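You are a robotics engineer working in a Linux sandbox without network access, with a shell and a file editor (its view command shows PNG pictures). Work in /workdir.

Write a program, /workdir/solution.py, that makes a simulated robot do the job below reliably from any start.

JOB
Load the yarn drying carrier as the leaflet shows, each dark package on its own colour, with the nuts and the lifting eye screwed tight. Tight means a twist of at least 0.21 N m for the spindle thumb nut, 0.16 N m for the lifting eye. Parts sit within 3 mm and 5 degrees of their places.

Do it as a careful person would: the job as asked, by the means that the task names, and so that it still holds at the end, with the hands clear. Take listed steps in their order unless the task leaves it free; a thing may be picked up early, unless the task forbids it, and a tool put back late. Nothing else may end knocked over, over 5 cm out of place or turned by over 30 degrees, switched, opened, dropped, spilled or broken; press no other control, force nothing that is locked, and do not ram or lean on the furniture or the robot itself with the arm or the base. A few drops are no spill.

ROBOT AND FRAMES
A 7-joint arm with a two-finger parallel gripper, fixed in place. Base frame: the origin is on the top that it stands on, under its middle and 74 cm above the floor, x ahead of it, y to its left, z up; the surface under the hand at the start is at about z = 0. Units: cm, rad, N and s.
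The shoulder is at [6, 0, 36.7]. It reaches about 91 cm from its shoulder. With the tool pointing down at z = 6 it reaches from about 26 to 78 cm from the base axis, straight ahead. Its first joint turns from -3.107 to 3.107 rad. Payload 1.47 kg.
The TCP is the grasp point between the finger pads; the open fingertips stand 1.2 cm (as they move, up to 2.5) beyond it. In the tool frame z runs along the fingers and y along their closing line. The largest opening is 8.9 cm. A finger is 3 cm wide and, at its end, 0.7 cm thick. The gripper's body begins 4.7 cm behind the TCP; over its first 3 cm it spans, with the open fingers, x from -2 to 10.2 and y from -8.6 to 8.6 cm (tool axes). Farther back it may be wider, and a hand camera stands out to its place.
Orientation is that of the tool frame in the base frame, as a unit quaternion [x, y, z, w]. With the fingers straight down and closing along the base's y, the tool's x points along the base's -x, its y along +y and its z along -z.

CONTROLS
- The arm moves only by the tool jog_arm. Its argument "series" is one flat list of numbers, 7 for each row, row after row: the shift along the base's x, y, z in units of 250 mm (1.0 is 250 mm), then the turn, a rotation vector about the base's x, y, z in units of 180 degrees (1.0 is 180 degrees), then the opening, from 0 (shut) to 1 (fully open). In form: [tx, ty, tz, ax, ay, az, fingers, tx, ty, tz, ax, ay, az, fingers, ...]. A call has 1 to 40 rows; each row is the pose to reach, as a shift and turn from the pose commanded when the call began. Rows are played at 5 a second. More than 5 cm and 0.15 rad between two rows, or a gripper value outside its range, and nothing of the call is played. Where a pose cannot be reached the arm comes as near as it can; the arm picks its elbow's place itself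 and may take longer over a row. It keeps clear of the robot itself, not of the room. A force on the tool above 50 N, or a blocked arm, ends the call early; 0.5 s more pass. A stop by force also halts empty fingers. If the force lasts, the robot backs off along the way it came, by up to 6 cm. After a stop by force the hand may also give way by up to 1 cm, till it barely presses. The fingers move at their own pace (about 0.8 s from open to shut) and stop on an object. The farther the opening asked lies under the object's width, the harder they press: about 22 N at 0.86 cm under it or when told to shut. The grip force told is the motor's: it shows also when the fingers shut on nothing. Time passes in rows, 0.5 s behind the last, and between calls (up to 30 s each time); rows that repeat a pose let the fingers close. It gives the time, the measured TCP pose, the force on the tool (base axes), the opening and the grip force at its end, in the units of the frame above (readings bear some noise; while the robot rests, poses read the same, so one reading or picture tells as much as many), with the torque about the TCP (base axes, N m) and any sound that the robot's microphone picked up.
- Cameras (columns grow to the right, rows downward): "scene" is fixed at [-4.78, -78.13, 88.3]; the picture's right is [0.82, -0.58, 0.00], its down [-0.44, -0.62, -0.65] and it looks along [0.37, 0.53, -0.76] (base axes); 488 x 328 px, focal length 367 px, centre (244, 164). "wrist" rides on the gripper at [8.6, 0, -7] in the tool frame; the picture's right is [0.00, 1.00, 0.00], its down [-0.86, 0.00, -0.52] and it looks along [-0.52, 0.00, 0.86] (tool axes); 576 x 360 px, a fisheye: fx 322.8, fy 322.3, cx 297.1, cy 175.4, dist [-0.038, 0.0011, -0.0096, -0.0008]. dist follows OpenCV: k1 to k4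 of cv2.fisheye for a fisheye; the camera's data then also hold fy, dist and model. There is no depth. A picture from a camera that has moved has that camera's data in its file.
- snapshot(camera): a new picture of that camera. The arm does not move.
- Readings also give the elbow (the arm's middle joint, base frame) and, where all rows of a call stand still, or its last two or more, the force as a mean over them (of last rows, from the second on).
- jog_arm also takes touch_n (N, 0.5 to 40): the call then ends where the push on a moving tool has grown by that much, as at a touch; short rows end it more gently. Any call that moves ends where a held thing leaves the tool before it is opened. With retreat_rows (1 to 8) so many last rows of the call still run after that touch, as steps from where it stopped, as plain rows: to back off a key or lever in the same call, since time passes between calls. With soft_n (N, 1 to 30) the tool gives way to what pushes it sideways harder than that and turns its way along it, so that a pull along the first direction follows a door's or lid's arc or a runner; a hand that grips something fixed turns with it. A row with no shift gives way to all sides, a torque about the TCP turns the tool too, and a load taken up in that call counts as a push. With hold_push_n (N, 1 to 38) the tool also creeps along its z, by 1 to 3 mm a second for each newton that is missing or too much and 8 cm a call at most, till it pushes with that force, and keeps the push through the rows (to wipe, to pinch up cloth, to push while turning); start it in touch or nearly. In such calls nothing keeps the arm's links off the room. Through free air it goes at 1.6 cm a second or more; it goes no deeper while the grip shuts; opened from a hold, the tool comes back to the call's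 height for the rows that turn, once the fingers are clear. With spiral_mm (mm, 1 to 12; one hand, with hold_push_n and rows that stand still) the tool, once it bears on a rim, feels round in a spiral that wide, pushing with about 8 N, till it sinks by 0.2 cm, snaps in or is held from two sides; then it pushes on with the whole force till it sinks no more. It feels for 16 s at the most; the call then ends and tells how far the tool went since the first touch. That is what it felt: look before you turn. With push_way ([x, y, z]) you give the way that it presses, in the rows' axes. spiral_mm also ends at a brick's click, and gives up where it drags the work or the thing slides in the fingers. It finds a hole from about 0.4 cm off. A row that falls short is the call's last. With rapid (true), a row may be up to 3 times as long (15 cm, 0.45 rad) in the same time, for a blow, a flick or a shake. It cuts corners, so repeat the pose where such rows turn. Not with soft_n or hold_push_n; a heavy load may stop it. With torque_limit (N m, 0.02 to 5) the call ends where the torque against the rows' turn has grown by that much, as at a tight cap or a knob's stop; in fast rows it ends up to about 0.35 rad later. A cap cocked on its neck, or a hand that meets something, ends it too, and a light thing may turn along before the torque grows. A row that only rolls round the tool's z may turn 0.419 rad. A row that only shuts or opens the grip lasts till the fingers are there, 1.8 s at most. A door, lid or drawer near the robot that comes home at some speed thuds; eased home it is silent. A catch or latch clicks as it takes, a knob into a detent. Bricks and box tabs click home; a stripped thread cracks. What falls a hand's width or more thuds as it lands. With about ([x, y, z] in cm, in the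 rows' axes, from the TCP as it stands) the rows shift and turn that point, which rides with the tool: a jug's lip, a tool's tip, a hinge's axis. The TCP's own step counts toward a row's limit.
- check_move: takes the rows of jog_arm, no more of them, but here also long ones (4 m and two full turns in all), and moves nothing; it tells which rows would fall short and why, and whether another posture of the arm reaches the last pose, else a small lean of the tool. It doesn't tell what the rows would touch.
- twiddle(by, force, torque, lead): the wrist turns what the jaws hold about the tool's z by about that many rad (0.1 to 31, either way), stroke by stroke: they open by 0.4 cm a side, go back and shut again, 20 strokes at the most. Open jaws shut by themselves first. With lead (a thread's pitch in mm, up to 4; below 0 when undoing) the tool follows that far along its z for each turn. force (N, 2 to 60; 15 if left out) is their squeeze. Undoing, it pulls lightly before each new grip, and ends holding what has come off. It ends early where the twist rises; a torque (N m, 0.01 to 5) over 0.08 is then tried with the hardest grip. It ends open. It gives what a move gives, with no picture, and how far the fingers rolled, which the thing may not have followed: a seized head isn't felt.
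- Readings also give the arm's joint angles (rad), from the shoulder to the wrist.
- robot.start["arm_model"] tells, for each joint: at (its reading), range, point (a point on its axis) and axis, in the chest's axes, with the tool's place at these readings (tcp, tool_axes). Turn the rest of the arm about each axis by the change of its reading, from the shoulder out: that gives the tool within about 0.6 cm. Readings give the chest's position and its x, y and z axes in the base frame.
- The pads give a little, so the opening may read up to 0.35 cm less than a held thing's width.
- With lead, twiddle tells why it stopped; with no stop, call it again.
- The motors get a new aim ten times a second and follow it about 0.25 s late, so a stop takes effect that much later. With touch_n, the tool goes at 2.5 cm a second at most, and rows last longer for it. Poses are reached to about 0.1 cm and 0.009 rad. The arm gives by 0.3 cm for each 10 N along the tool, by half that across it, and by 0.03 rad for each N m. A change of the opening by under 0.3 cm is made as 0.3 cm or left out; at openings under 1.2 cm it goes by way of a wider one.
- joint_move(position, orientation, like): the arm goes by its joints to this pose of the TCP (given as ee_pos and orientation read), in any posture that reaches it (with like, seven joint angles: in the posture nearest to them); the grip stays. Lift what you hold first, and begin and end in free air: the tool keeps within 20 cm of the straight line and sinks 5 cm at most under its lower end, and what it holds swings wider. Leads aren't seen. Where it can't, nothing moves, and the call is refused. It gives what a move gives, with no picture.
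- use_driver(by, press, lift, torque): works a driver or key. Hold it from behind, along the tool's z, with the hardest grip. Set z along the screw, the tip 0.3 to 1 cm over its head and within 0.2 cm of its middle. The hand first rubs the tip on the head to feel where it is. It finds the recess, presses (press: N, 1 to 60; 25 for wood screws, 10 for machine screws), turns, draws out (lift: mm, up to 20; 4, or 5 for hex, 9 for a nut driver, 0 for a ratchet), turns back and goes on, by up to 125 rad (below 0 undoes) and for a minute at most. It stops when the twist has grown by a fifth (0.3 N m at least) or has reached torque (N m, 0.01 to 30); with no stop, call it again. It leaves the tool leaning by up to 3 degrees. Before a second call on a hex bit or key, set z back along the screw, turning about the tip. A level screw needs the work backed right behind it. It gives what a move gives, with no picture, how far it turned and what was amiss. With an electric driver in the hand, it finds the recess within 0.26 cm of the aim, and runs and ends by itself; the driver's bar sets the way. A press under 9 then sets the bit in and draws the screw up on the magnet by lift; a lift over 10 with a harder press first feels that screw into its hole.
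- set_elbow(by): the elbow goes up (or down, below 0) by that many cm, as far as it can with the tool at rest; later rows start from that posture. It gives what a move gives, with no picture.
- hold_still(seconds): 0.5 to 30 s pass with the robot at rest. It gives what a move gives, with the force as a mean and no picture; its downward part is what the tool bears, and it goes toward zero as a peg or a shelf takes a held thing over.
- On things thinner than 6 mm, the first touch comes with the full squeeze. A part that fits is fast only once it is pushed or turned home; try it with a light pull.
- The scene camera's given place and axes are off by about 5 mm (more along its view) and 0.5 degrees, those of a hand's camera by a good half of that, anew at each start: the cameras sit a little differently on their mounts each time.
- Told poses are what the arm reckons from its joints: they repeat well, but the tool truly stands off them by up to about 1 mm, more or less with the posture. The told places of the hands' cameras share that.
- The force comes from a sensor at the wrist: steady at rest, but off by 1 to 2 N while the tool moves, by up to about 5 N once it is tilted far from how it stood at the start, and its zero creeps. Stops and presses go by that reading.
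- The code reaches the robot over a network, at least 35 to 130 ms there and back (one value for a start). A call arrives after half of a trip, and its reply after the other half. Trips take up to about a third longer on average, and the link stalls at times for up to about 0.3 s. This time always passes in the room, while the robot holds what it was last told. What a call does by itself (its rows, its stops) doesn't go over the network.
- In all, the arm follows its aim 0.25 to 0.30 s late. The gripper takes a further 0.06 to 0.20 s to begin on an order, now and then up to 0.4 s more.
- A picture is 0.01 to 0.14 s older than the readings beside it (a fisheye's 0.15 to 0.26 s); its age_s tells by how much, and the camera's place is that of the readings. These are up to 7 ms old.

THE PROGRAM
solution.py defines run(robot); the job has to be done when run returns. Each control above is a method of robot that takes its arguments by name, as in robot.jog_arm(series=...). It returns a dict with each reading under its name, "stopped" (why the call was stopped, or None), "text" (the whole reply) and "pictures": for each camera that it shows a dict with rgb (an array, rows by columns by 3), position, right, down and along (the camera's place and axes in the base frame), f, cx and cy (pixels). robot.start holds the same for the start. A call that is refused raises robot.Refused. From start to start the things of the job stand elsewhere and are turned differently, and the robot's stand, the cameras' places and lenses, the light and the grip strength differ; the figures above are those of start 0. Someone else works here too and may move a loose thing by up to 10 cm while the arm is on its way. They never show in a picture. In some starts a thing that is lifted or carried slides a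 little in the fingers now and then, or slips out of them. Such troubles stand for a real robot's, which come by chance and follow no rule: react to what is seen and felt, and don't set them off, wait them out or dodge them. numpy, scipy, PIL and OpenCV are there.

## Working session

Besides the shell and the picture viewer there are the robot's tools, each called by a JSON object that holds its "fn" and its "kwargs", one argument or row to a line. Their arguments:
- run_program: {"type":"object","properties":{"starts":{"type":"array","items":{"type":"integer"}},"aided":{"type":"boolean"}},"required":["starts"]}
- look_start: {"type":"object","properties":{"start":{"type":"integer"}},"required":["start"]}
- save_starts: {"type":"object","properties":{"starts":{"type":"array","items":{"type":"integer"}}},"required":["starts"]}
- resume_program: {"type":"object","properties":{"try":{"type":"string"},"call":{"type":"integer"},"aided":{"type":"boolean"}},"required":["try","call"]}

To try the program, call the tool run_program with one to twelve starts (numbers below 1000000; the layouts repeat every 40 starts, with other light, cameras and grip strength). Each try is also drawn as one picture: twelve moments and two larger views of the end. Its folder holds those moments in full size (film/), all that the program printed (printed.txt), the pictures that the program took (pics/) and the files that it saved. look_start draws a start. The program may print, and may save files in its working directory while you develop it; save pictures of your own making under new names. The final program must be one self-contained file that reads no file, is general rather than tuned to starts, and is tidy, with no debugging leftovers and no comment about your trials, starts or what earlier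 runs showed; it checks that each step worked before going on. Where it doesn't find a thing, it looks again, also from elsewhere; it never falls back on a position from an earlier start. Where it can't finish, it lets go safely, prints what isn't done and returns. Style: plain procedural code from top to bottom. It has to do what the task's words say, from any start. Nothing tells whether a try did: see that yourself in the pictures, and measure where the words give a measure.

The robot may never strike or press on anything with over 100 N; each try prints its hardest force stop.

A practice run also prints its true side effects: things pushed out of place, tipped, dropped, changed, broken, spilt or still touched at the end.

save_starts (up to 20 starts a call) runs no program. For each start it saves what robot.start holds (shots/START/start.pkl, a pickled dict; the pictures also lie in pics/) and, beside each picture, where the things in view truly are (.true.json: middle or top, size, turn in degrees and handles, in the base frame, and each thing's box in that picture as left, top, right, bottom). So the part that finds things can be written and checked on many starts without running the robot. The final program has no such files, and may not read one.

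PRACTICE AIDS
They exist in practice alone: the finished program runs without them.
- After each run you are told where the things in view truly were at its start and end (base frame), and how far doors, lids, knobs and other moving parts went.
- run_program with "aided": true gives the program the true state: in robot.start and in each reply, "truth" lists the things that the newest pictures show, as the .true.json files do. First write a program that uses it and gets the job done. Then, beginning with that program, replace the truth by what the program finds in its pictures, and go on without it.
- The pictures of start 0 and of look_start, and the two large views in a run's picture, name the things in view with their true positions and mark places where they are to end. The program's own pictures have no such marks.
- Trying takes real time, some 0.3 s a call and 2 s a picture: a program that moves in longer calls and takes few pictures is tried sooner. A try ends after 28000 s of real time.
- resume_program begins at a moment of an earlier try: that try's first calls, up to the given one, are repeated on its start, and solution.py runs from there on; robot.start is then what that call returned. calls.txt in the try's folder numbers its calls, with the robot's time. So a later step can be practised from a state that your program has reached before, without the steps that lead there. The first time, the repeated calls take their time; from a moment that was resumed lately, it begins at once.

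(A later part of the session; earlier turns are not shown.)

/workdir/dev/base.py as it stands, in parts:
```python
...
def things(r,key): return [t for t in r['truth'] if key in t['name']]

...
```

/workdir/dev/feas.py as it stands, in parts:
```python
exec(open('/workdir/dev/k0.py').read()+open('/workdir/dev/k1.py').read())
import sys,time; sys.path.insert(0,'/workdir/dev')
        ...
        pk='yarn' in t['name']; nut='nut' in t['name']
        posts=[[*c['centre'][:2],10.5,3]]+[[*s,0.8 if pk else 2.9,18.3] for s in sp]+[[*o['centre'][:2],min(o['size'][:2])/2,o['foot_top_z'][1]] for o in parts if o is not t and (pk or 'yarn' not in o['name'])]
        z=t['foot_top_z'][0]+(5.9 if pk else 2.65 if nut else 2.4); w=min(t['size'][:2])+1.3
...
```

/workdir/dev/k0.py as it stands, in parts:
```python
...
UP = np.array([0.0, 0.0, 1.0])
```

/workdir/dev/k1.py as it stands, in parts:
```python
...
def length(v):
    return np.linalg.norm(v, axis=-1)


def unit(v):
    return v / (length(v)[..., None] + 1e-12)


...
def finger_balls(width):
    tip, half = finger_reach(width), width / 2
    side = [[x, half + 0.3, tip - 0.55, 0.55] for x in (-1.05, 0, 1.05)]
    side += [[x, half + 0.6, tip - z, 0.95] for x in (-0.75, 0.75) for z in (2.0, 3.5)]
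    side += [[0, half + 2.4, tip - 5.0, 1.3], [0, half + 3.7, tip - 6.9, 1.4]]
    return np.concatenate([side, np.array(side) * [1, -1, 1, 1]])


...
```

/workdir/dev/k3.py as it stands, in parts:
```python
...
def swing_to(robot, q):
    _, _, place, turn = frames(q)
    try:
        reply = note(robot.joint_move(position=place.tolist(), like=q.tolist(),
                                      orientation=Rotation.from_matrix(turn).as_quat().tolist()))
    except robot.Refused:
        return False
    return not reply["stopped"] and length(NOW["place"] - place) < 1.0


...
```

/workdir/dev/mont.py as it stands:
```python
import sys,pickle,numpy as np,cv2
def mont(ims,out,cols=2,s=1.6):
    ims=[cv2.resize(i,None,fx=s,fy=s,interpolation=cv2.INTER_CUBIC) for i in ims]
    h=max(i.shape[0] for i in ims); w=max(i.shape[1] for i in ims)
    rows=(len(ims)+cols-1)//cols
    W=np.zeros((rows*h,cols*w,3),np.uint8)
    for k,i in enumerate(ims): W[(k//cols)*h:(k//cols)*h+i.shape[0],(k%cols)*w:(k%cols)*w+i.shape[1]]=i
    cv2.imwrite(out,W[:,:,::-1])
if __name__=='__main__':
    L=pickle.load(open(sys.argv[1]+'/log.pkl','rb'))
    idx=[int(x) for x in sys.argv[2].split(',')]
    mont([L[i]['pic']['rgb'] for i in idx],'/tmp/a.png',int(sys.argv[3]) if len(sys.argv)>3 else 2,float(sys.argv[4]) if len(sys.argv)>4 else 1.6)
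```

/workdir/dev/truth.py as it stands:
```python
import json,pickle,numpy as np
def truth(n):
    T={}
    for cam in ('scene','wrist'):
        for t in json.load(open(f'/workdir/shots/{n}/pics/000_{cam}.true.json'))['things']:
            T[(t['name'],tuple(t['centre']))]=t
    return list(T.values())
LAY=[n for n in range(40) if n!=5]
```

```bash
cd /workdir; cat > dev/k2.py <<'E'

# ---------------------------------------------------------------- seeing

CAMERA = {"mount": np.zeros(6), "white": np.full(3, 180.0)}  # both are measured on the first pictures
# Colours: least and greatest hue in degrees, saturation, and brightness against the table's.
COLOURS = {"red": (345, 371, 0.45, 1, 0.2, 9), "pink": (305, 348, 0.17, 0.55, 0.3, 9), "orange": (12, 36, 0.45, 1, 0.3, 9),
           "yellow": (38, 64, 0.45, 1, 0.3, 9), "brass": (20, 60, 0.25, 1, 0.25, 9), "green": (105, 162, 0.35, 1, 0.15, 9),
           "blue": (216, 250, 0.52, 1, 0.15, 9), "white": (0, 360, 0, 0.16, 0.4, 9), "steel": (0, 360, 0, 0.27, 0.3, 9),
           "dark": (0, 360, 0, 0.45, 0, 0.48), "tray": (190, 222, 0.17, 0.5, 0.4, 9)}


def camera(pic, mount=None):
    mount = CAMERA["mount"] if mount is None else mount
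    axes = np.array([pic["right"], pic["down"], pic["along"]])
    return pic["position"] + mount[:3] @ axes, cv2.Rodrigues(mount[3:])[0] @ axes


def bent(pic, angle):
    return 1 + sum(k * angle ** (2 * i + 2) for i, k in enumerate(pic["dist"]))


def project(pic, points, mount=None):
    eye, axes = camera(pic, mount)
    v = (points - eye) @ axes.T
    off = np.hypot(v[..., 0], v[..., 1]) + 1e-9
    angle = np.minimum(np.arctan2(off, v[..., 2]), 1.35)
    return v[..., :2] * (angle * bent(pic, angle) / off)[..., None] * [pic["f"], pic["fy"]] + [pic["cx"], pic["cy"]]


def rays(pic, pixels):
    flat = (pixels - np.array([pic["cx"], pic["cy"]])) / [pic["f"], pic["fy"]]
    angle = length(flat)
    for _ in range(8):
        angle = length(flat) / bent(pic, angle)
    return np.concatenate([unit(flat) * np.sin(angle)[..., None], np.cos(angle)[..., None]], -1) @ camera(pic)[1]


def sample(pic, pixels):
    """Colours at a table of pixels, with the table top as white."""
    u, v = np.moveaxis(pixels.astype(np.float32), -1, 0)
    colours = cv2.remap(pic["rgb"].astype(np.float32), u, v, cv2.INTER_LINEAR, borderMode=cv2.BORDER_REPLICATE)
    return colours / CAMERA["white"].astype(np.float32)


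def coloured(colours, name):
    hue, sat, bright = np.moveaxis(cv2.cvtColor(colours, cv2.COLOR_RGB2HSV), -1, 0)
    h0, h1, s0, s1, b0, b1 = COLOURS[name]
    return ((hue - h0) % 360 <= h1 - h0) & (sat >= s0) & (sat <= s1) & (bright >= b0) & (bright <= b1)


def in_sight(pic, points):
    """Which points lie in the picture and not behind the fingers or the balls listed as hiding things."""
    pixels, eye = project(pic, points), camera(pic)[0]
    inside = ((pixels > 3) & (pixels < np.array(pic["rgb"].shape[1::-1]) - 4)).all(-1)
    balls = pic["hiders"]
    way, far = unit(points - eye), length(points - eye)
    along = way @ (balls[:, :3] - eye).T
    behind = (length(balls[:, :3] - eye) ** 2 - along ** 2 < balls[:, 3] ** 2) & (along < far[..., None])
    return inside & ~behind.any(-1)


def around(centre, radius, count=32):
    angle = np.arange(count) * 2 * np.pi / count
    return centre + radius * np.stack([np.cos(angle), np.sin(angle), 0 * angle], -1)


def share(pic, points, name):
    """The share of the visible points that have a colour."""
    seen = in_sight(pic, points)
    return (coloured(sample(pic, project(pic, points)[None]), name)[0] & seen).sum() / max(seen.sum(), len(seen) / 2)


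def plan_view(pic, centre, half, step):
    """The picture as a map of the level plane through centre, and the place of each of its pixels."""
    ticks = np.arange(-half, half, step)
    grid = centre + np.stack([*np.meshgrid(ticks, ticks), np.zeros((len(ticks),) * 2)], -1)
    return sample(pic, project(pic, grid)), grid


def circles(pic, z, radii):
    """Places on the level z round which edges of all these radii run, the clearest first."""
    eye, axes = camera(pic)
    depth = eye[2] - z
    step = np.clip(depth / 330, 0.06, 0.13)
    view, grid = plan_view(pic, eye + axes[2] * depth / -axes[2, 2], min(1.3 * depth, 50), step)
    view = cv2.GaussianBlur(view, (0, 0), 0.8)
    gx, gy = cv2.Sobel(view, -1, 1, 0) / 8, cv2.Sobel(view, -1, 0, 1) / 8
    power = (gx * gx + gy * gy).sum(2) + 0.0004
    field = (gx * gx - gy * gy).sum(2) / power, 2 * (gx * gy).sum(2) / power
    ticks = np.arange(-int(max(radii) / step) - 3, int(max(radii) / step) + 4)
    x, y = np.meshgrid(ticks, ticks)
    bands = [np.exp(-(np.hypot(x, y) - r / step) ** 2 / 2) for r in radii]
    band, angle = sum(b / b.sum() for b in bands) / len(radii), 2 * np.arctan2(y, x)
    score = sum(cv2.filter2D(f, -1, (band * wave(angle)).astype(np.float32)) for f, wave in zip(field, (np.cos, np.sin)))
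    peak = (score > 0.25) & (score >= cv2.dilate(score, np.ones((15, 15))))
    return [(grid[peak][i], score[peak][i]) for i in np.argsort(-score[peak])[:40]]


def rim(radius, z, side=0, tube=0.0, count=40):
    """Edge rows for a circle: point, tangent, outward direction, rounding, and the side that shows it (0: both)."""
    out = around(np.zeros(3), 1.0, count)
    return np.column_stack([radius * out + z * UP, np.cross(UP, out), out, np.full(count, tube), np.full(count, side)])


def flanks(radius, low, high, count):
    """Edge rows for the two outlines of a cylinder."""
    return np.array([[0, 0, z, *UP, 0, 0, 0, s * radius, 0] for z in np.linspace(low, high, count) for s in (1, -1)])


def edge_points(pic, model, place, turn):
    """Where a part's edges lie as seen in a picture, their tangents, and which of them face the camera."""
    points, tangent, out = place + model[:, :3] @ turn.T, model[:, 3:6] @ turn.T, model[:, 6:9] @ turn.T
    way = points - camera(pic)[0]
    across = unit(np.cross(tangent, way))
    across *= np.where((across * out).sum(1) < 0, -1, 1)[:, None]
    return points + across * model[:, 9:10], tangent, model[:, 10] * (unit(way) * out).sum(1) <= 0


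def match_edges(pic, model, place, turn, window):
    """Search across each predicted edge; gives the rows seen, the edges' pixels, normals and strengths."""
    points, tangent, facing = edge_points(pic, model, place, turn)
    rows = np.flatnonzero(facing & in_sight(pic, points))
    if len(rows) < 4:
        return rows[:0], np.zeros((0, 2)), np.zeros((0, 2)), np.zeros(0)
    pixels = project(pic, points[rows])
    along = unit(project(pic, points[rows] + 0.05 * tangent[rows]) - pixels)
    normal = along[:, ::-1] * [-1, 1]
    steps = np.arange(-2 * window - 2, 2 * window + 2.01, 0.5)
    line = pixels[:, None] + steps[:, None] * normal[:, None]
    colours = np.sqrt(sum(sample(pic, line + s * along[:, None]) for s in (-1, 0, 1)) / 3 + 0.05)
    slope = length(cv2.GaussianBlur(colours[:, 2:] - colours[:, :-2], (5, 1), 1.0))
    ridge = (slope[:, 1:-1] >= slope[:, :-2]) & (slope[:, 1:-1] >= slope[:, 2:])
    best = np.argmax(ridge * slope[:, 1:-1] * np.exp(-(steps[2:-2] / window) ** 2 / 2), 1) + 1
    before, top, after = (slope[np.arange(len(rows)), best + k] for k in (-1, 0, 1))
    shift = steps[best + 1] + np.clip(0.25 * (after - before) / (2 * top - before - after + 1e-9), -0.5, 0.5)
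    return rows, pixels + shift[:, None] * normal, normal, np.clip(top / 0.05, 0, 1)


def fit(pics, model, place, turn, give, windows=(3, 2, 1.2)):
    """Lay a part's edges on the pictures. give: how far its place and turn may be off, along and about x, y, z.

    Gives the place, the axes, and the share of the edges in sight that were found where they belong."""
    give = np.maximum(give, 1e-4)

    def pose(x):
        return place + x[:3] * give[:3], cv2.Rodrigues(x[3:] * give[3:])[0] @ turn

    def misses(x):
        return np.concatenate([((project(pic, edge_points(pic, model[rows], *pose(x))[0]) - pixels) * normal).sum(1)
                               for pic, (rows, pixels, normal, _) in zip(pics, matches)])

    x = np.zeros(6)
    for window in windows:
        matches = [match_edges(pic, model, *pose(x), window) for pic in pics]
        strength = np.concatenate([m[3] for m in matches])
        if len(strength) < 12:
            return place, turn, 0.0
        for _ in range(4):
            miss = misses(x)
            jac = np.stack([(misses(x + d) - miss) / 1e-3 for d in 1e-3 * np.eye(6)], 1)
            weight = strength / (1 + (2 * miss / window) ** 2) ** 2
            x = x - np.linalg.solve(jac.T * weight @ jac + np.eye(6), jac.T * weight @ miss + x)
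    return *pose(x), (strength * np.exp(-misses(x) ** 2 / 2)).mean()


# Each kind of part: its height, the edges that it shows, and the radii of those on its top.
SHAPES = {
    "package": dict(height=5.8, radius=2.85, tops=[1.6], edges=np.concatenate([
        rim(1.6, 5.8), rim(2.35, 5.0, -1, 0.5), rim(2.35, 0.8, 1, 0.5), flanks(2.85, 1.5, 4.3, 6)])),
    "spacer": dict(height=1.2, radius=2.43, tops=[2.4, 0.9], edges=np.concatenate([
        rim(2.4, 1.2), rim(0.9, 1.2, count=24), rim(2.4, 0, 1)])),
    "plate": dict(height=1.2, radius=2.62, tops=[2.55, 1.35, 0.8], edges=np.concatenate([
        rim(2.6, 1.0, -1), rim(1.35, 1.2, count=30), rim(0.8, 1.2, count=24), rim(2.6, 0, 1)])),
    "nut": dict(height=1.7, radius=1.55, tops=[0.65], edges=np.concatenate([rim(0.65, 1.7), rim(0.4, 1.7, count=24)])),
    "seat": dict(height=0.0, radius=3.4, tops=[3.4, 2.0], edges=np.concatenate([rim(3.4, 0), rim(2.0, 0, count=30)]))}
DARK, PALE = ("green", "blue", "red"), ("yellow", "white", "pink")  # by spindle, counter-clockwise from above


def recognise(pic, kind, top):
    """The name of the part whose top is centred there, if the colours round it suit the kind."""
    if kind == "package":
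        shares = {name: share(pic, around(top - 0.4 * UP, 2.25), name) for name in DARK + PALE}
        name = max(shares, key=shares.get)
        return name if shares[name] > 0.55 and share(pic, around(top, 1.3), "dark") > 0.6 else None
    if kind == "seat":
        colours = sample(pic, project(pic, around(top, 2.7))[None])[0]
        middle = np.median(colours, 0)
        return DARK[np.argmax(middle[[1, 2, 0]])] if np.ptp(middle) > 0.15 * middle.max() else None
    bands = {"spacer": [(1.3, "orange"), (2.0, "orange")], "plate": [(1.1, "steel"), (2.0, "steel")],
             "nut": [(0.5, "brass"), (1.05, "dark")]}[kind]
    return kind if min(share(pic, around(top, radius), name) for radius, name in bands) > 0.5 else None


def sightings(pic, kind, floor):
    """The upright parts of one kind that stand at about that height in a picture."""
    shape, found = SHAPES[kind], []
    for top, score in circles(pic, floor + shape["height"], shape["tops"]):
        name = recognise(pic, kind, top)
        if name:
            place, _, quality = fit([pic], shape["edges"], top - shape["height"] * UP, np.eye(3), [1, 1, 0.3, 0, 0, 0])
            found.append(dict(kind=kind, name=name, place=place, quality=quality, score=score, pic=pic))
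    return found
E
cat > dev/vt.py <<'E'
import sys,pickle,time; sys.path.insert(0,'/workdir/dev')
for f in ('k0','k1','k2'): exec(open(f'/workdir/dev/{f}.py').read())
from truth import *
from mont import mont
np.set_printoptions(precision=2,suppress=True,linewidth=200)
def load(run):
    L=pickle.load(open(f'/workdir/runs/{run}/log.pkl','rb')); out=[]
    for l in L:
        if l.get('cam','wrist')!='wrist': out.append(None); continue
        R=l['R'] if 'R' in l else Rotation.from_quat(l['q']).as_matrix()
        b=finger_balls(l.get('w',7)); 
        out.append(dict(l['pic'],place=l['p'],turn=R,truth=l.get('truth'),hiders=np.column_stack([l['p']+b[:,:3]@R.T,b[:,3]+0.2])))
    return out
def white(pics):
    px=np.concatenate([p['rgb'][::4,::4].reshape(-1,3) for p in pics if p]).astype(float)
    s=np.ptp(px,axis=1)/px.max(1).clip(1); b=px.mean(1)
    CAMERA['white']=np.median(px[(s<.25)&(b>np.percentile(b,55))],0)
KIND=lambda t:'package' if 'yarn' in t['name'] else 'spacer' if 'spacer' in t['name'] else 'plate' if 'plate' in t['name'] else 'nut' if 'nut' in t['name'] else 'eye' if 'eye' in t['name'] else 'carrier'
def tparts(T):
    out=[]
    for t in T:
        k=KIND(t)
        if k=='carrier':
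            for nm,a in zip(DARK,np.radians(t['yaw']+np.array([-90,30,150]))): out.append(dict(kind='seat',name=nm,place=np.array([t['centre'][0]+6.5*np.cos(a),t['centre'][1]+6.5*np.sin(a),3.0]),tilt=0))
        elif k!='eye': out.append(dict(kind=k,name=t['name'].split()[0] if k=='package' else k,place=np.array([*t['centre'][:2],t['foot_top_z'][0]]),tilt=t['tilt']))
    return out
def overlay(pic,model,place,turn,half=None,K=4):
    P,_,f=edge_points(pic,model,place,turn); uv=project(pic,P); ok=f&in_sight(pic,P)
    c=uv.mean(0); half=half or int(abs(uv-c).max()*1.25)+4; K=200/half
    M=np.array([[K,0,200-K*c[0]],[0,K,200-K*c[1]]]); im=cv2.warpAffine(pic['rgb'],M,(400,400),flags=cv2.INTER_CUBIC)
    for p in uv[ok]: cv2.circle(im,tuple(int(round(x*4)) for x in (p-c)*K+200),5,(255,0,255),-1,cv2.LINE_AA,2)
    return im
E
cat > /tmp/t.py <<'E'
exec(open('/workdir/dev/vt.py').read())
for n in (0,7,9,12,15,23):
    pics=load(f'013_start{n}'); white(pics); TP=tparts(truth(n)); t0=time.time(); cnt=[0]*len(TP); good={};bad=[]
    for i,p in enumerate(pics):
        for kind in SHAPES:
            for s in sightings(p,kind,3.0 if kind=='seat' else 0.4):
                d=[length(t['place'][:2]-s['place'][:2]) if t['name']==s['name'] and t['kind']==kind else 99 for t in TP]; j=np.argmin(d)
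                if d[j]<1.5: cnt[j]+=1; good.setdefault(kind,[]).append((s['score'],s['quality']))
                else: bad.append((i,kind,s['name'],s['place'][:2].round(0).tolist(),round(float(s['score']),2),round(s['quality'],2)))
    print(n,'%.1fs'%(time.time()-t0),[(t['name'][:3],c) for t,c in zip(TP,cnt) if c<2],{k:(np.min(v,0).round(2).tolist(),np.median(v,0).round(2).tolist()) for k,v in good.items()})
    print('   bad',len(bad),[b for b in bad if b[-1]>0.45])
E
python3 /tmp/t.py | sed 's/np.float64//g'
```

```text
0 13.6s [('pla', 1)] {'spacer': ([0.89, 0.8], [0.94, 0.91]), 'plate': ([0.55, 0.74], [0.77, 0.83]), 'nut': ([0.81, 0.72], [0.85, 0.74]), 'seat': ([0.34, 0.0], [0.78, 0.84]), 'package': ([0.53, 0.73], [0.92, 0.79])}
   bad 177 [(0, 'plate', 'plate', [46.0, -44.0], 0.37, (0.49)), (0, 'plate', 'plate', [49.0, -44.0], 0.25, (0.56)), (0, 'seat', 'red', [54.0, -64.0], 0.4, (0.47)), (0, 'seat', 'blue', [32.0, -52.0], 0.25, (0.57)), (1, 'plate', 'plate', [56.0, -17.0], 0.29, (0.5)), (1, 'seat', 'blue', [27.0, -41.0], 0.52, (0.47)), (2, 'package', 'white', [73.0, 5.0], 0.77, (0.46)), (2, 'plate', 'plate', [38.0, 22.0], 0.7, (0.52)), (2, 'plate', 'plate', [29.0, -12.0], 0.39, (0.5)), (2, 'plate', 'plate', [19.0, -21.0], 0.38, (0.57)), (2, 'plate', 'plate', [19.0, -18.0], 0.37, (0.59)), (2, 'plate', 'plate', [55.0, -0.0], 0.32, (0.48)), (2, 'plate', 'plate', [75.0, -1.0], 0.3, (0.49)), (2, 'plate', 'plate', [50.0, -5.0], 0.27, (0.46)), (2, 'plate', 'plate', [52.0, -2.0], 0.27, (0.5)), (2, 'seat', 'blue', [31.0, -33.0], 0.57, (0.49)), (2, 'seat', 'blue', [27.0, -40.0], 0.5, (0.53)), (2, 'seat', 'red', [19.0, 24.0], 0.43, (0.86)), (2, 'seat', 'blue', [19.0, 5.0], 0.42, (0.48)), (2, 'seat', 'green', [29.0, 13.0], 0.38, (0.52)), (2, 'seat', 'red', [28.0, 14.0], 0.37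, (0.47)), (2, 'seat', 'red', [26.0, 14.0], 0.36, (0.57)), (2, 'seat', 'blue', [21.0, -41.0], 0.27, (0.46)), (2, 'seat', 'blue', [22.0, 21.0], 0.27, (0.54)), (2, 'seat', 'red', [81.0, 58.0], 0.26, (0.51)), (3, 'plate', 'plate', [41.0, 19.0], 0.69, (0.5)), (3, 'plate', 'plate', [30.0, -13.0], 0.36, (0.6)), (3, 'plate', 'plate', [32.0, 2.0], 0.33, (0.47)), (3, 'plate', 'plate', [55.0, 82.0], 0.29, (0.53)), (3, 'seat', 'green', [18.0, 9.0], 0.41, (0.58)), (4, 'plate', 'plate', [47.0, 86.0], 0.31, (0.6)), (4, 'seat', 'red', [28.0, 13.0], 0.42, (0.53)), (4, 'seat', 'blue', [39.0, 22.0], 0.3, (0.57)), (5, 'plate', 'plate', [39.0, 21.0], 0.71, (0.53)), (5, 'plate', 'plate', [32.0, 3.0], 0.27, (0.55)), (5, 'plate', 'plate', [34.0, 2.0], 0.27, (0.5)), (5, 'seat', 'blue', [18.0, 5.0], 0.45, (0.61)), (5, 'seat', 'green', [19.0, 12.0], 0.26, (0.46)), (6, 'package', 'white', [73.0, -1.0], 0.73, (0.46)), (6, 'plate', 'plate', [39.0, 24.0], 0.71, (0.53)), (6, 'plate', 'plate', [75.0, 5.0], 0.44, (0.54)), (6, 'plate', 'plate', [75.0, -18.0], 0.39, (0.48)), (6, 'plate', 'plate', [76.0, -4.0], 0.36, (0.49)), (6, 'plate', 'plate', [54.0, -21.0], 0.35, (0.5)), (6, 'plate', 'plate', [30.0, -11.0], 0.34, (0.51)), (6, 'plate', 'plate', [50.0, -25.0], 0.33, (0.51)), (6, 'plate', 'plate', [55.0, -8.0], 0.33, (0.47)), (6, 'seat', 'red', [19.0, 25.0], 0.58, (0.47)), (6, 'seat', 'blue', [19.0, 4.0], 0.52, (0.6)), (6, 'seat', 'blue', [29.0, 24.0], 0.51, (0.46)), (6, 'seat', 'blue', [31.0, 20.0], 0.33, (0.49)), (6, 'seat', 'blue', [21.0, 21.0], 0.29, (0.48)), (6, 'seat', 'blue', [27.0, -31.0], 0.28, (0.55)), (7, 'plate', 'plate', [52.0, -19.0], 0.47, (0.59)), (7, 'plate', 'plate', [49.0, -22.0], 0.47, (0.52)), (7, 'plate', 'plate', [52.0, -23.0], 0.47, (0.47)), (7, 'plate', 'plate', [-11.0, 10.0], 0.42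, (0.49)), (7, 'plate', 'plate', [30.0, -11.0], 0.4, (0.46)), (7, 'plate', 'plate', [21.0, -16.0], 0.36, (0.48)), (7, 'plate', 'plate', [46.0, -43.0], 0.34, (0.47)), (7, 'plate', 'plate', [33.0, 2.0], 0.32, (0.57)), (7, 'plate', 'plate', [32.0, -0.0], 0.28, (0.51)), (7, 'seat', 'blue', [32.0, -52.0], 0.55, (0.51)), (7, 'seat', 'blue', [18.0, 3.0], 0.43, (0.7)), (7, 'seat', 'red', [40.0, 9.0], 0.39, (0.48)), (7, 'seat', 'green', [29.0, 12.0], 0.33, (0.52)), (7, 'seat', 'green', [20.0, 8.0], 0.31, (0.48)), (7, 'seat', 'green', [19.0, 9.0], 0.26, (0.56)), (7, 'seat', 'blue', [24.0, 5.0], 0.26, (0.46))]
7 13.5s [('red', 1), ('pin', 0), ('blu', 0), ('whi', 1), ('nut', 0)] {'plate': ([0.35, 0.56], [0.76, 0.75]), 'spacer': ([0.65, 0.86], [0.94, 0.91]), 'nut': ([0.76, 0.71], [0.82, 0.73]), 'seat': ([0.38, 0.71], [0.79, 0.88]), 'package': ([0.78, 0.56], [0.93, 0.8])}
   bad 167 [(0, 'seat', 'red', [36.0, -24.0], 0.42, (0.51)), (1, 'seat', 'blue', [30.0, 3.0], 0.53, (0.47)), (1, 'seat', 'red', [56.0, -26.0], 0.31, (0.48)), (2, 'plate', 'plate', [75.0, 46.0], 0.4, (0.62)), (2, 'plate', 'plate', [75.0, 37.0], 0.38, (0.51)), (2, 'plate', 'plate', [74.0, 40.0], 0.38, (0.59)), (2, 'plate', 'plate', [75.0, 50.0], 0.37, (0.62)), (2, 'plate', 'plate', [50.0, 13.0], 0.36, (0.46)), (2, 'plate', 'plate', [50.0, 16.0], 0.34, (0.47)), (2, 'plate', 'plate', [70.0, 40.0], 0.31, (0.49)), (2, 'plate', 'plate', [20.0, 22.0], 0.31, (0.52)), (2, 'plate', 'plate', [76.0, 41.0], 0.3, (0.59)), (2, 'plate', 'plate', [66.0, 7.0], 0.29, (0.53)), (2, 'plate', 'plate', [18.0, 22.0], 0.29, (0.58)), (2, 'plate', 'plate', [63.0, 23.0], 0.27, (0.49)), (2, 'plate', 'plate', [54.0, 20.0], 0.27, (0.46)), (2, 'seat', 'blue', [34.0, -2.0], 0.54, (0.49)), (2, 'seat', 'blue', [31.0, 5.0], 0.47, (0.47)), (3, 'plate', 'plate',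 [20.0, 4.0], 0.56, (0.64)), (3, 'plate', 'plate', [23.0, -2.0], 0.55, (0.6)), (3, 'plate', 'plate', [52.0, 9.0], 0.43, (0.61)), (3, 'plate', 'plate', [53.0, 14.0], 0.4, (0.52)), (3, 'plate', 'plate', [49.0, 13.0], 0.39, (0.52)), (3, 'plate', 'plate', [31.0, 16.0], 0.33, (0.49)), (3, 'plate', 'plate', [19.0, 23.0], 0.32, (0.5)), (3, 'plate', 'plate', [-13.0, -12.0], 0.29, (0.48)), (3, 'seat', 'blue', [34.0, -1.0], 0.6, (0.53)), (3, 'seat', 'red', [20.0, 53.0], 0.58, (0.53)), (3, 'seat', 'blue', [29.0, 60.0], 0.48, (0.48)), (3, 'seat', 'blue', [33.0, -11.0], 0.34, (0.49)), (3, 'seat', 'blue', [34.0, 9.0], 0.26, (0.46)), (3, 'seat', 'red', [51.0, 33.0], 0.26, (0.51)), (4, 'plate', 'plate', [31.0, 17.0], 0.35, (0.54)), (4, 'plate', 'plate', [21.0, 22.0], 0.3, (0.47)), (4, 'plate', 'plate', [-27.0, 10.0], 0.3, (0.55)), (4, 'plate', 'plate', [36.0, 47.0], 0.27, (0.51)), (5, 'package', 'white', [79.0, 29.0], 0.54, (0.56)), (5, 'package', 'white', [79.0, 32.0], 0.53, (0.47)), (5, 'plate', 'plate', [81.0, 46.0], 0.45, (0.58)), (5, 'plate', 'plate', [29.0, 31.0], 0.44, (0.49)), (5, 'plate', 'plate', [83.0, 61.0], 0.44, (0.66)), (5, 'plate', 'plate', [81.0, 64.0], 0.41, (0.62)), (5, 'plate', 'plate', [81.0, 41.0], 0.4, (0.49)), (5, 'plate', 'plate', [51.0, 11.0], 0.39, (0.51)), (5, 'plate', 'plate', [28.0, 29.0], 0.39, (0.48)), (5, 'plate', 'plate', [82.0, 23.0], 0.39, (0.49)), (5, 'plate', 'plate', [83.0, 47.0], 0.37, (0.51)), (5, 'plate', 'plate', [56.0, 16.0], 0.35, (0.52)), (5, 'plate', 'plate', [65.0, 4.0], 0.34, (0.46)), (5, 'plate', 'plate', [77.0, 44.0], 0.32, (0.55)), (5, 'plate', 'plate', [82.0, 37.0], 0.32, (0.53)), (5, 'plate', 'plate', [52.0, 34.0], 0.31, (0.47)), (5, 'seat', 'green', [19.0, 45.0], 0.37, (0.49)), (5, 'seat', 'red', [49.0, 51.0], 0.32, (0.47)), (5, 'seat',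 'blue', [31.0, 6.0], 0.27, (0.5)), (5, 'seat', 'blue', [22.0, 49.0], 0.26, (0.51)), (6, 'plate', 'plate', [28.0, 31.0], 0.38, (0.55)), (6, 'plate', 'plate', [20.0, 25.0], 0.37, (0.63)), (6, 'plate', 'plate', [19.0, 24.0], 0.36, (0.6)), (6, 'plate', 'plate', [50.0, 18.0], 0.31, (0.52)), (6, 'plate', 'plate', [7.0, 38.0], 0.29, (0.51)), (6, 'plate', 'plate', [50.0, 14.0], 0.28, (0.5)), (6, 'plate', 'plate', [28.0, 35.0], 0.26, (0.48)), (6, 'seat', 'blue', [35.0, -3.0], 0.5, (0.48)), (6, 'seat', 'blue', [37.0, 38.0], 0.33, (0.6)), (6, 'seat', 'green', [31.0, 40.0], 0.31, (0.48)), (6, 'seat', 'blue', [21.0, 39.0], 0.26, (0.48)), (6, 'seat', 'blue', [21.0, 41.0], 0.26, (0.5)), (7, 'package', 'white', [-6.0, 3.0], 0.35, (0.53)), (7, 'plate', 'plate', [-12.0, 10.0], 0.41, (0.5)), (7, 'seat', 'blue', [30.0, 3.0], 0.63, (0.51)), (7, 'seat', 'blue', [39.0, 3.0], 0.59, (0.5)), (7, 'seat', 'blue', [34.0, -5.0], 0.57, (0.47))]
9 13.6s [('spa', 1), ('whi', 0)] {'spacer': ([0.75, 0.9], [0.94, 0.94]), 'plate': ([0.69, 0.69], [0.77, 0.82]), 'nut': ([0.78, 0.75], [0.84, 0.83]), 'seat': ([0.25, 0.0], [0.71, 0.8]), 'package': ([0.77, 0.75], [0.93, 0.83])}
   bad 175 [(0, 'plate', 'plate', [50.0, -62.0], 0.35, (0.46)), (0, 'seat', 'blue', [28.0, -26.0], 0.53, (0.47)), (0, 'seat', 'blue', [25.0, -16.0], 0.34, (0.53)), (1, 'package', 'white', [-8.0, -43.0], 0.36, (0.47)), (1, 'plate', 'plate', [51.0, -14.0], 0.39, (0.51)), (1, 'plate', 'plate', [28.0, -12.0], 0.36, (0.46)), (2, 'package', 'white', [73.0, 17.0], 0.79, (0.53)), (2, 'package', 'white', [73.0, 1.0], 0.77, (0.54)), (2, 'package', 'white', [73.0, -4.0], 0.72, (0.52)), (2, 'plate', 'plate', [75.0, 18.0], 0.53, (0.49)), (2, 'plate', 'plate', [75.0, 0.0], 0.52, (0.53)), (2, 'plate', 'plate', [75.0, -6.0], 0.47, (0.48)), (2, 'plate', 'plate',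 [27.0, -14.0], 0.35, (0.52)), (2, 'plate', 'plate', [49.0, 2.0], 0.32, (0.5)), (2, 'plate', 'plate', [75.0, 12.0], 0.29, (0.51)), (2, 'plate', 'plate', [36.0, 26.0], 0.28, (0.46)), (2, 'plate', 'plate', [55.0, 7.0], 0.28, (0.47)), (2, 'plate', 'plate', [50.0, -21.0], 0.28, (0.54)), (2, 'plate', 'plate', [71.0, -1.0], 0.28, (0.52)), (2, 'plate', 'plate', [55.0, -6.0], 0.27, (0.51)), (2, 'plate', 'plate', [50.0, -17.0], 0.26, (0.56)), (2, 'nut', 'nut', [20.0, -34.0], 0.59, (0.72)), (2, 'seat', 'blue', [31.0, -32.0], 0.58, (0.54)), (2, 'seat', 'blue', [31.0, -23.0], 0.52, (0.51)), (2, 'seat', 'blue', [22.0, -41.0], 0.3, (0.57)), (2, 'seat', 'blue', [24.0, 24.0], 0.28, (0.55)), (3, 'plate', 'plate', [28.0, -4.0], 0.39, (0.56)), (3, 'plate', 'plate', [18.0, -10.0], 0.39, (0.57)), (3, 'plate', 'plate', [30.0, -14.0], 0.3, (0.49)), (3, 'plate', 'plate', [-14.0, -12.0], 0.3, (0.56)), (3, 'plate', 'plate', [51.0, -0.0], 0.27, (0.49)), (3, 'seat', 'green', [20.0, 10.0], 0.47, (0.51)), (4, 'seat', 'green', [33.0, 12.0], 0.31, (0.64)), (5, 'package', 'white', [63.0, 6.0], 0.36, (0.47)), (5, 'plate', 'plate', [56.0, 3.0], 0.29, (0.52)), (5, 'plate', 'plate', [66.0, -1.0], 0.28, (0.59)), (5, 'plate', 'plate', [66.0, 3.0], 0.26, (0.73)), (5, 'seat', 'green', [18.0, 12.0], 0.57, (0.54)), (5, 'seat', 'red', [93.0, 72.0], 0.29, (0.53)), (6, 'package', 'white', [73.0, 1.0], 0.4, (0.46)), (6, 'plate', 'plate', [50.0, -15.0], 0.37, (0.48)), (6, 'plate', 'plate', [55.0, -13.0], 0.35, (0.56)), (6, 'plate', 'plate', [75.0, -4.0], 0.35, (0.54)), (6, 'plate', 'plate', [50.0, -19.0], 0.34, (0.47)), (6, 'plate', 'plate', [56.0, -10.0], 0.29, (0.49)), (6, 'plate', 'plate', [75.0, 2.0], 0.29, (0.48)), (6, 'plate', 'plate', [64.0, -15.0], 0.29, (0.5)), (6, 'plate', 'plate', [55.0, -0.0], 0.28, (0.49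)), (6, 'seat', 'red', [21.0, 29.0], 0.73, (0.69)), (6, 'seat', 'blue', [29.0, 33.0], 0.53, (0.48)), (6, 'seat', 'green', [18.0, 15.0], 0.43, (0.49)), (6, 'seat', 'blue', [23.0, 24.0], 0.35, (0.54)), (6, 'seat', 'blue', [30.0, -32.0], 0.33, (0.68)), (6, 'seat', 'blue', [35.0, 21.0], 0.32, (0.47)), (6, 'seat', 'blue', [30.0, 28.0], 0.27, (0.48)), (7, 'plate', 'plate', [52.0, -12.0], 0.44, (0.6)), (7, 'plate', 'plate', [49.0, -15.0], 0.43, (0.56)), (7, 'plate', 'plate', [52.0, -16.0], 0.43, (0.57)), (7, 'plate', 'plate', [26.0, -6.0], 0.4, (0.49)), (7, 'plate', 'plate', [18.0, -6.0], 0.38, (0.58)), (7, 'plate', 'plate', [-12.0, 11.0], 0.36, (0.56)), (7, 'plate', 'plate', [47.0, -33.0], 0.3, (0.48)), (7, 'plate', 'plate', [30.0, -1.0], 0.28, (0.48)), (7, 'plate', 'plate', [27.0, 6.0], 0.28, (0.49)), (7, 'seat', 'red', [56.0, -56.0], 0.38, (0.55)), (7, 'seat', 'green', [34.0, 10.0], 0.34, (0.55)), (7, 'seat', 'blue', [27.0, 9.0], 0.3, (0.5)), (7, 'seat', 'blue', [42.0, 9.0], 0.29, (0.47))]
12 13.9s [('red', 1), ('blu', 1), ('whi', 1), ('nut', 1)] {'spacer': ([0.87, 0.88], [0.94, 0.9]), 'plate': ([0.57, 0.71], [0.71, 0.81]), 'nut': ([0.5, 0.72], [0.77, 0.79]), 'seat': ([0.3, 0.0], [0.78, 0.85]), 'package': ([0.8, 0.75], [0.96, 0.82])}
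   bad 166 [(0, 'plate', 'plate', [-31.0, -12.0], 0.31, (0.56)), (0, 'seat', 'blue', [22.0, -22.0], 0.49, (0.57)), (0, 'seat', 'red', [18.0, -62.0], 0.33, (0.47)), (1, 'plate', 'plate', [78.0, -33.0], 0.42, (0.53)), (1, 'plate', 'plate', [88.0, -23.0], 0.41, (0.63)), (1, 'plate', 'plate', [80.0, -30.0], 0.41, (0.67)), (1, 'plate', 'plate', [48.0, -25.0], 0.37, (0.48)), (1, 'plate', 'plate', [81.0, -30.0], 0.33, (0.61)), (1, 'plate', 'plate', [81.0, -22.0], 0.33, (0.46)), (1, 'plate', 'plate', [53.0, -26.0], 0.31, (0.49)), (1, 'plate', 'plate', [49.0, -43.0], 0.3, (0.47)), (2, 'plate', 'plate', [52.0, 30.0], 0.6, (0.47)), (2, 'plate', 'plate', [37.0, -5.0], 0.43, (0.51)), (2, 'plate', 'plate', [45.0, -25.0], 0.4, (0.52)), (2, 'plate', 'plate', [26.0, -1.0], 0.34, (0.52)), (2, 'plate', 'plate', [44.0, -30.0], 0.3, (0.6)), (2, 'plate', 'plate', [47.0, -27.0], 0.28, (0.61)), (2, 'plate', 'plate', [60.0, -11.0], 0.28, (0.51)), (2, 'seat', 'blue', [18.0, -25.0], 0.66, (0.61)), (2, 'seat', 'blue', [12.0, -30.0], 0.65, (0.64)), (2, 'seat', 'blue', [23.0, -20.0], 0.43, (0.53)), (2, 'seat', 'red', [13.0, -43.0], 0.27, (0.52)), (2, 'seat', 'blue', [81.0, 29.0], 0.26, (0.46)), (2, 'seat', 'red', [60.0, -13.0], 0.25, (0.54)), (3, 'plate', 'plate', [54.0, 27.0], 0.67, (0.53)), (3, 'plate', 'plate', [27.0, -1.0], 0.35, (0.57)), (3, 'plate', 'plate', [-13.0, -10.0], 0.27, (0.55)), (3, 'seat', 'red', [52.0, 8.0], 0.53, (0.57)), (3, 'seat', 'green', [41.0, 11.0], 0.52, (0.49)), (3, 'seat', 'blue', [57.0, 19.0], 0.41, (0.55)), (3, 'seat', 'blue', [51.0, 28.0], 0.29, (0.5)), (5, 'plate', 'plate', [30.0, -6.0], 0.42, (0.49)), (5, 'plate', 'plate', [37.0, -5.0], 0.38, (0.54)), (5, 'seat', 'red', [49.0, 9.0], 0.63, (0.47)), (6, 'package', 'white', [68.0, -45.0], 0.63, (0.48)), (6, 'package', 'white',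 [73.0, -40.0], 0.61, (0.56)), (6, 'package', 'white', [76.0, -37.0], 0.61, (0.51)), (6, 'package', 'white', [94.0, -17.0], 0.53, (0.46)), (6, 'plate', 'plate', [87.0, -29.0], 0.47, (0.59)), (6, 'plate', 'plate', [69.0, -50.0], 0.46, (0.54)), (6, 'plate', 'plate', [72.0, -47.0], 0.41, (0.65)), (6, 'plate', 'plate', [46.0, -25.0], 0.4, (0.56)), (6, 'plate', 'plate', [71.0, -46.0], 0.38, (0.6)), (6, 'plate', 'plate', [43.0, -28.0], 0.37, (0.49)), (6, 'plate', 'plate', [82.0, -28.0], 0.33, (0.51)), (6, 'plate', 'plate', [81.0, -36.0], 0.33, (0.53)), (6, 'plate', 'plate', [59.0, -20.0], 0.32, (0.48)), (6, 'plate', 'plate', [62.0, -11.0], 0.32, (0.54)), (6, 'plate', 'plate', [68.0, -11.0], 0.32, (0.49)), (6, 'plate', 'plate', [60.0, -13.0], 0.31, (0.46)), (6, 'plate', 'plate', [50.0, -29.0], 0.31, (0.52)), (6, 'seat', 'blue', [22.0, -19.0], 0.58, (0.6)), (6, 'seat', 'red', [46.0, 23.0], 0.55, (0.5)), (6, 'seat', 'blue', [17.0, -25.0], 0.36, (0.8)), (6, 'seat', 'blue', [46.0, 19.0], 0.28, (0.47)), (7, 'plate', 'plate', [46.0, -26.0], 0.37, (0.51)), (7, 'plate', 'plate', [25.0, 2.0], 0.36, (0.61)), (7, 'plate', 'plate', [49.0, -23.0], 0.36, (0.56)), (7, 'plate', 'plate', [38.0, -1.0], 0.32, (0.48)), (7, 'plate', 'plate', [26.0, 0.0], 0.29, (0.48)), (7, 'plate', 'plate', [-11.0, 13.0], 0.29, (0.49)), (7, 'plate', 'plate', [-12.0, 11.0], 0.28, (0.48)), (7, 'seat', 'green', [49.0, 9.0], 0.35, (0.56)), (7, 'seat', 'green', [49.0, 8.0], 0.32, (0.47)), (7, 'seat', 'red', [51.0, 12.0], 0.31, (0.52)), (7, 'seat', 'blue', [67.0, -61.0], 0.25, (0.46))]
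15 13.0s [('red', 1), ('gre', 0), ('yel', 1), ('blu', 1)] {'spacer': ([0.78, 0.86], [0.94, 0.93]), 'plate': ([0.68, 0.71], [0.74, 0.81]), 'nut': ([0.66, 0.68], [0.82, 0.74]), 'package': ([0.89, 0.68], [0.95, 0.79]), 'seat': ([0.55, 0.76], [0.81, 0.85])}
   bad 161 [(0, 'seat', 'red', [34.0, -45.0], 0.33, (0.46)), (1, 'plate', 'plate', [63.0, -10.0], 0.4, (0.54)), (1, 'plate', 'plate', [90.0, -13.0], 0.32, (0.48)), (1, 'plate', 'plate', [60.0, -13.0], 0.31, (0.54)), (1, 'plate', 'plate', [79.0, -18.0], 0.26, (0.47)), (2, 'plate', 'plate', [89.0, 30.0], 0.71, (0.57)), (2, 'plate', 'plate', [62.0, -12.0], 0.56, (0.58)), (2, 'plate', 'plate', [60.0, -15.0], 0.55, (0.54)), (2, 'plate', 'plate', [59.0, -11.0], 0.51, (0.53)), (2, 'plate', 'plate', [55.0, 17.0], 0.36, (0.46)), (2, 'plate', 'plate', [79.0, 0.0], 0.3, (0.5)), (2, 'plate', 'plate', [79.0, 2.0], 0.26, (0.5)), (2, 'plate', 'plate', [77.0, -8.0], 0.26, (0.54)), (2, 'plate', 'plate', [54.0, 31.0], 0.26, (0.47)), (2, 'seat', 'red', [74.0, 44.0], 0.59, (0.49)), (2, 'seat', 'blue', [75.0, 32.0], 0.57, (0.49)), (2, 'seat', 'blue', [40.0, -3.0], 0.51, (0.46)), (2, 'seat', 'blue', [70.0, 40.0], 0.3, (0.52)), (2, 'seat', 'blue', [96.0, 45.0], 0.29, (0.48)), (2, 'seat', 'blue', [70.0, 38.0], 0.28, (0.48)), (2, 'seat', 'blue', [69.0, 39.0], 0.26, (0.49)), (2, 'seat', 'blue', [72.0, 28.0], 0.25, (0.46)), (3, 'plate', 'plate', [44.0, 17.0], 0.46, (0.55)), (3, 'plate', 'plate', [-12.0, -10.0], 0.29, (0.54)), (3, 'plate', 'plate', [49.0, 7.0], 0.28, (0.65)), (3, 'seat', 'blue', [34.0, -7.0], 0.56, (0.48)), (3, 'seat', 'blue', [40.0, -2.0], 0.49, (0.52)), (3, 'seat', 'red', [58.0, 38.0], 0.36, (0.6)), (3, 'seat', 'blue', [58.0, 31.0], 0.3, (0.47)), (5, 'plate', 'plate', [88.0, 29.0], 0.67, (0.56)), (5, 'seat', 'red', [74.0, 17.0], 0.57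, (0.48)), (5, 'seat', 'blue', [75.0, 32.0], 0.56, (0.5)), (5, 'seat', 'red', [73.0, 44.0], 0.52, (0.48)), (5, 'seat', 'blue', [33.0, -7.0], 0.52, (0.53)), (5, 'seat', 'blue', [82.0, 28.0], 0.4, (0.56)), (5, 'seat', 'blue', [71.0, 30.0], 0.25, (0.48)), (6, 'plate', 'plate', [42.0, 19.0], 0.46, (0.57)), (6, 'plate', 'plate', [62.0, -10.0], 0.42, (0.49)), (6, 'plate', 'plate', [68.0, -11.0], 0.27, (0.52)), (7, 'package', 'white', [-5.0, 3.0], 0.35, (0.57)), (7, 'plate', 'plate', [48.0, 10.0], 0.4, (0.64)), (7, 'plate', 'plate', [-10.0, 10.0], 0.34, (0.5)), (7, 'seat', 'blue', [39.0, -5.0], 0.64, (0.49)), (7, 'seat', 'red', [36.0, -44.0], 0.35, (0.46)), (7, 'seat', 'blue', [37.0, 2.0], 0.31, (0.48)), (7, 'seat', 'blue', [80.0, -87.0], 0.25, (0.67))]
23 13.0s [('blu', 0)] {'spacer': ([0.85, 0.85], [0.95, 0.92]), 'plate': ([0.5, 0.73], [0.76, 0.8]), 'nut': ([0.63, 0.72], [0.84, 0.81]), 'seat': ([0.33, 0.0], [0.72, 0.82]), 'package': ([0.44, 0.7], [0.91, 0.81])}
   bad 168 [(0, 'seat', 'blue', [31.0, -23.0], 0.52, (0.51)), (1, 'plate', 'plate', [48.0, -1.0], 0.31, (0.51)), (1, 'plate', 'plate', [50.0, -2.0], 0.31, (0.53)), (1, 'seat', 'blue', [32.0, -22.0], 0.54, (0.46)), (1, 'seat', 'blue', [31.0, -10.0], 0.46, (0.5)), (1, 'seat', 'blue', [30.0, 1.0], 0.26, (0.49)), (2, 'plate', 'plate', [73.0, 26.0], 0.44, (0.46)), (2, 'plate', 'plate', [73.0, 48.0], 0.41, (0.6)), (2, 'plate', 'plate', [72.0, 31.0], 0.37, (0.54)), (2, 'plate', 'plate', [74.0, 32.0], 0.37, (0.53)), (2, 'plate', 'plate', [73.0, 8.0], 0.36, (0.57)), (2, 'plate', 'plate', [73.0, 45.0], 0.34, (0.62)), (2, 'plate', 'plate', [49.0, -5.0], 0.33, (0.53)), (2, 'plate', 'plate', [50.0, -1.0], 0.33, (0.46)), (2, 'plate', 'plate', [69.0, 17.0], 0.32, (0.46)), (2, 'plate', 'plate', [53.0, 1.0], 0.32, (0.52)), (2, 'plate',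 'plate', [72.0, 14.0], 0.31, (0.57)), (2, 'plate', 'plate', [69.0, 8.0], 0.3, (0.48)), (2, 'plate', 'plate', [50.0, 18.0], 0.3, (0.47)), (2, 'plate', 'plate', [69.0, 28.0], 0.29, (0.47)), (2, 'plate', 'plate', [62.0, -2.0], 0.28, (0.49)), (2, 'plate', 'plate', [73.0, 22.0], 0.28, (0.47)), (2, 'seat', 'blue', [34.0, -21.0], 0.54, (0.48)), (2, 'seat', 'blue', [32.0, -9.0], 0.51, (0.51)), (2, 'seat', 'blue', [21.0, 26.0], 0.29, (0.51)), (3, 'plate', 'plate', [39.0, 47.0], 0.68, (0.52)), (3, 'plate', 'plate', [20.0, 7.0], 0.34, (0.57)), (3, 'plate', 'plate', [31.0, 13.0], 0.34, (0.54)), (3, 'plate', 'plate', [51.0, -7.0], 0.33, (0.56)), (3, 'plate', 'plate', [50.0, 16.0], 0.33, (0.5)), (3, 'plate', 'plate', [-13.0, -12.0], 0.33, (0.54)), (3, 'plate', 'plate', [26.0, 7.0], 0.32, (0.53)), (3, 'plate', 'plate', [49.0, -3.0], 0.29, (0.55)), (3, 'plate', 'plate', [49.0, 19.0], 0.27, (0.59)), (3, 'seat', 'green', [20.0, 28.0], 0.53, (0.49)), (4, 'plate', 'plate', [30.0, 13.0], 0.37, (0.5)), (4, 'plate', 'plate', [40.0, 46.0], 0.3, (0.63)), (4, 'seat', 'red', [41.0, 29.0], 0.52, (0.65)), (4, 'seat', 'blue', [43.0, 73.0], 0.25, (0.48)), (5, 'package', 'white', [75.0, 32.0], 0.74, (0.5)), (5, 'package', 'white', [75.0, 16.0], 0.73, (0.61)), (5, 'plate', 'plate', [37.0, 49.0], 0.54, (0.53)), (5, 'plate', 'plate', [78.0, 15.0], 0.5, (0.58)), (5, 'plate', 'plate', [78.0, 33.0], 0.49, (0.5)), (5, 'plate', 'plate', [48.0, 17.0], 0.32, (0.49)), (5, 'plate', 'plate', [54.0, 10.0], 0.31, (0.47)), (5, 'plate', 'plate', [50.0, 20.0], 0.3, (0.48)), (5, 'plate', 'plate', [19.0, 8.0], 0.3, (0.55)), (5, 'plate', 'plate', [47.0, -2.0], 0.29, (0.53)), (5, 'plate', 'plate', [54.0, 23.0], 0.28, (0.51)), (5, 'plate', 'plate', [49.0, -1.0], 0.28, (0.49)), (5, 'plate', 'plate', [74.0, 17.0], 0.26, (0.57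)), (5, 'plate', 'plate', [78.0, 27.0], 0.25, (0.46)), (5, 'seat', 'blue', [31.0, -8.0], 0.45, (0.53)), (5, 'seat', 'red', [17.0, 47.0], 0.41, (0.65)), (5, 'seat', 'blue', [19.0, 43.0], 0.34, (0.49)), (6, 'plate', 'plate', [29.0, 15.0], 0.41, (0.53)), (6, 'plate', 'plate', [69.0, -11.0], 0.34, (0.47)), (6, 'plate', 'plate', [25.0, 9.0], 0.33, (0.49)), (6, 'plate', 'plate', [49.0, 2.0], 0.31, (0.52)), (6, 'plate', 'plate', [18.0, 9.0], 0.28, (0.62)), (6, 'plate', 'plate', [65.0, -6.0], 0.27, (0.55)), (6, 'plate', 'plate', [61.0, -6.0], 0.26, (0.47)), (6, 'seat', 'red', [28.0, 32.0], 0.67, (0.47)), (6, 'seat', 'red', [38.0, 33.0], 0.49, (0.58)), (6, 'seat', 'green', [19.0, 31.0], 0.43, (0.55)), (6, 'seat', 'red', [39.0, 28.0], 0.37, (0.46)), (6, 'seat', 'red', [38.0, -37.0], 0.36, (0.65)), (6, 'seat', 'blue', [22.0, 27.0], 0.35, (0.49)), (6, 'seat', 'green', [29.0, 28.0], 0.34, (0.51)), (6, 'seat', 'blue', [20.0, 41.0], 0.28, (0.56)), (6, 'seat', 'blue', [30.0, 41.0], 0.28, (0.5)), (6, 'seat', 'blue', [26.0, 25.0], 0.26, (0.47)), (7, 'plate', 'plate', [26.0, -4.0], 0.52, (0.52)), (7, 'plate', 'plate', [-11.0, 10.0], 0.4, (0.51)), (7, 'plate', 'plate', [19.0, 10.0], 0.39, (0.63)), (7, 'plate', 'plate', [30.0, 4.0], 0.37, (0.58)), (7, 'plate', 'plate', [51.0, 4.0], 0.34, (0.54)), (7, 'plate', 'plate', [48.0, -0.0], 0.33, (0.54)), (7, 'seat', 'red', [56.0, -19.0], 0.28, (0.63))]
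```

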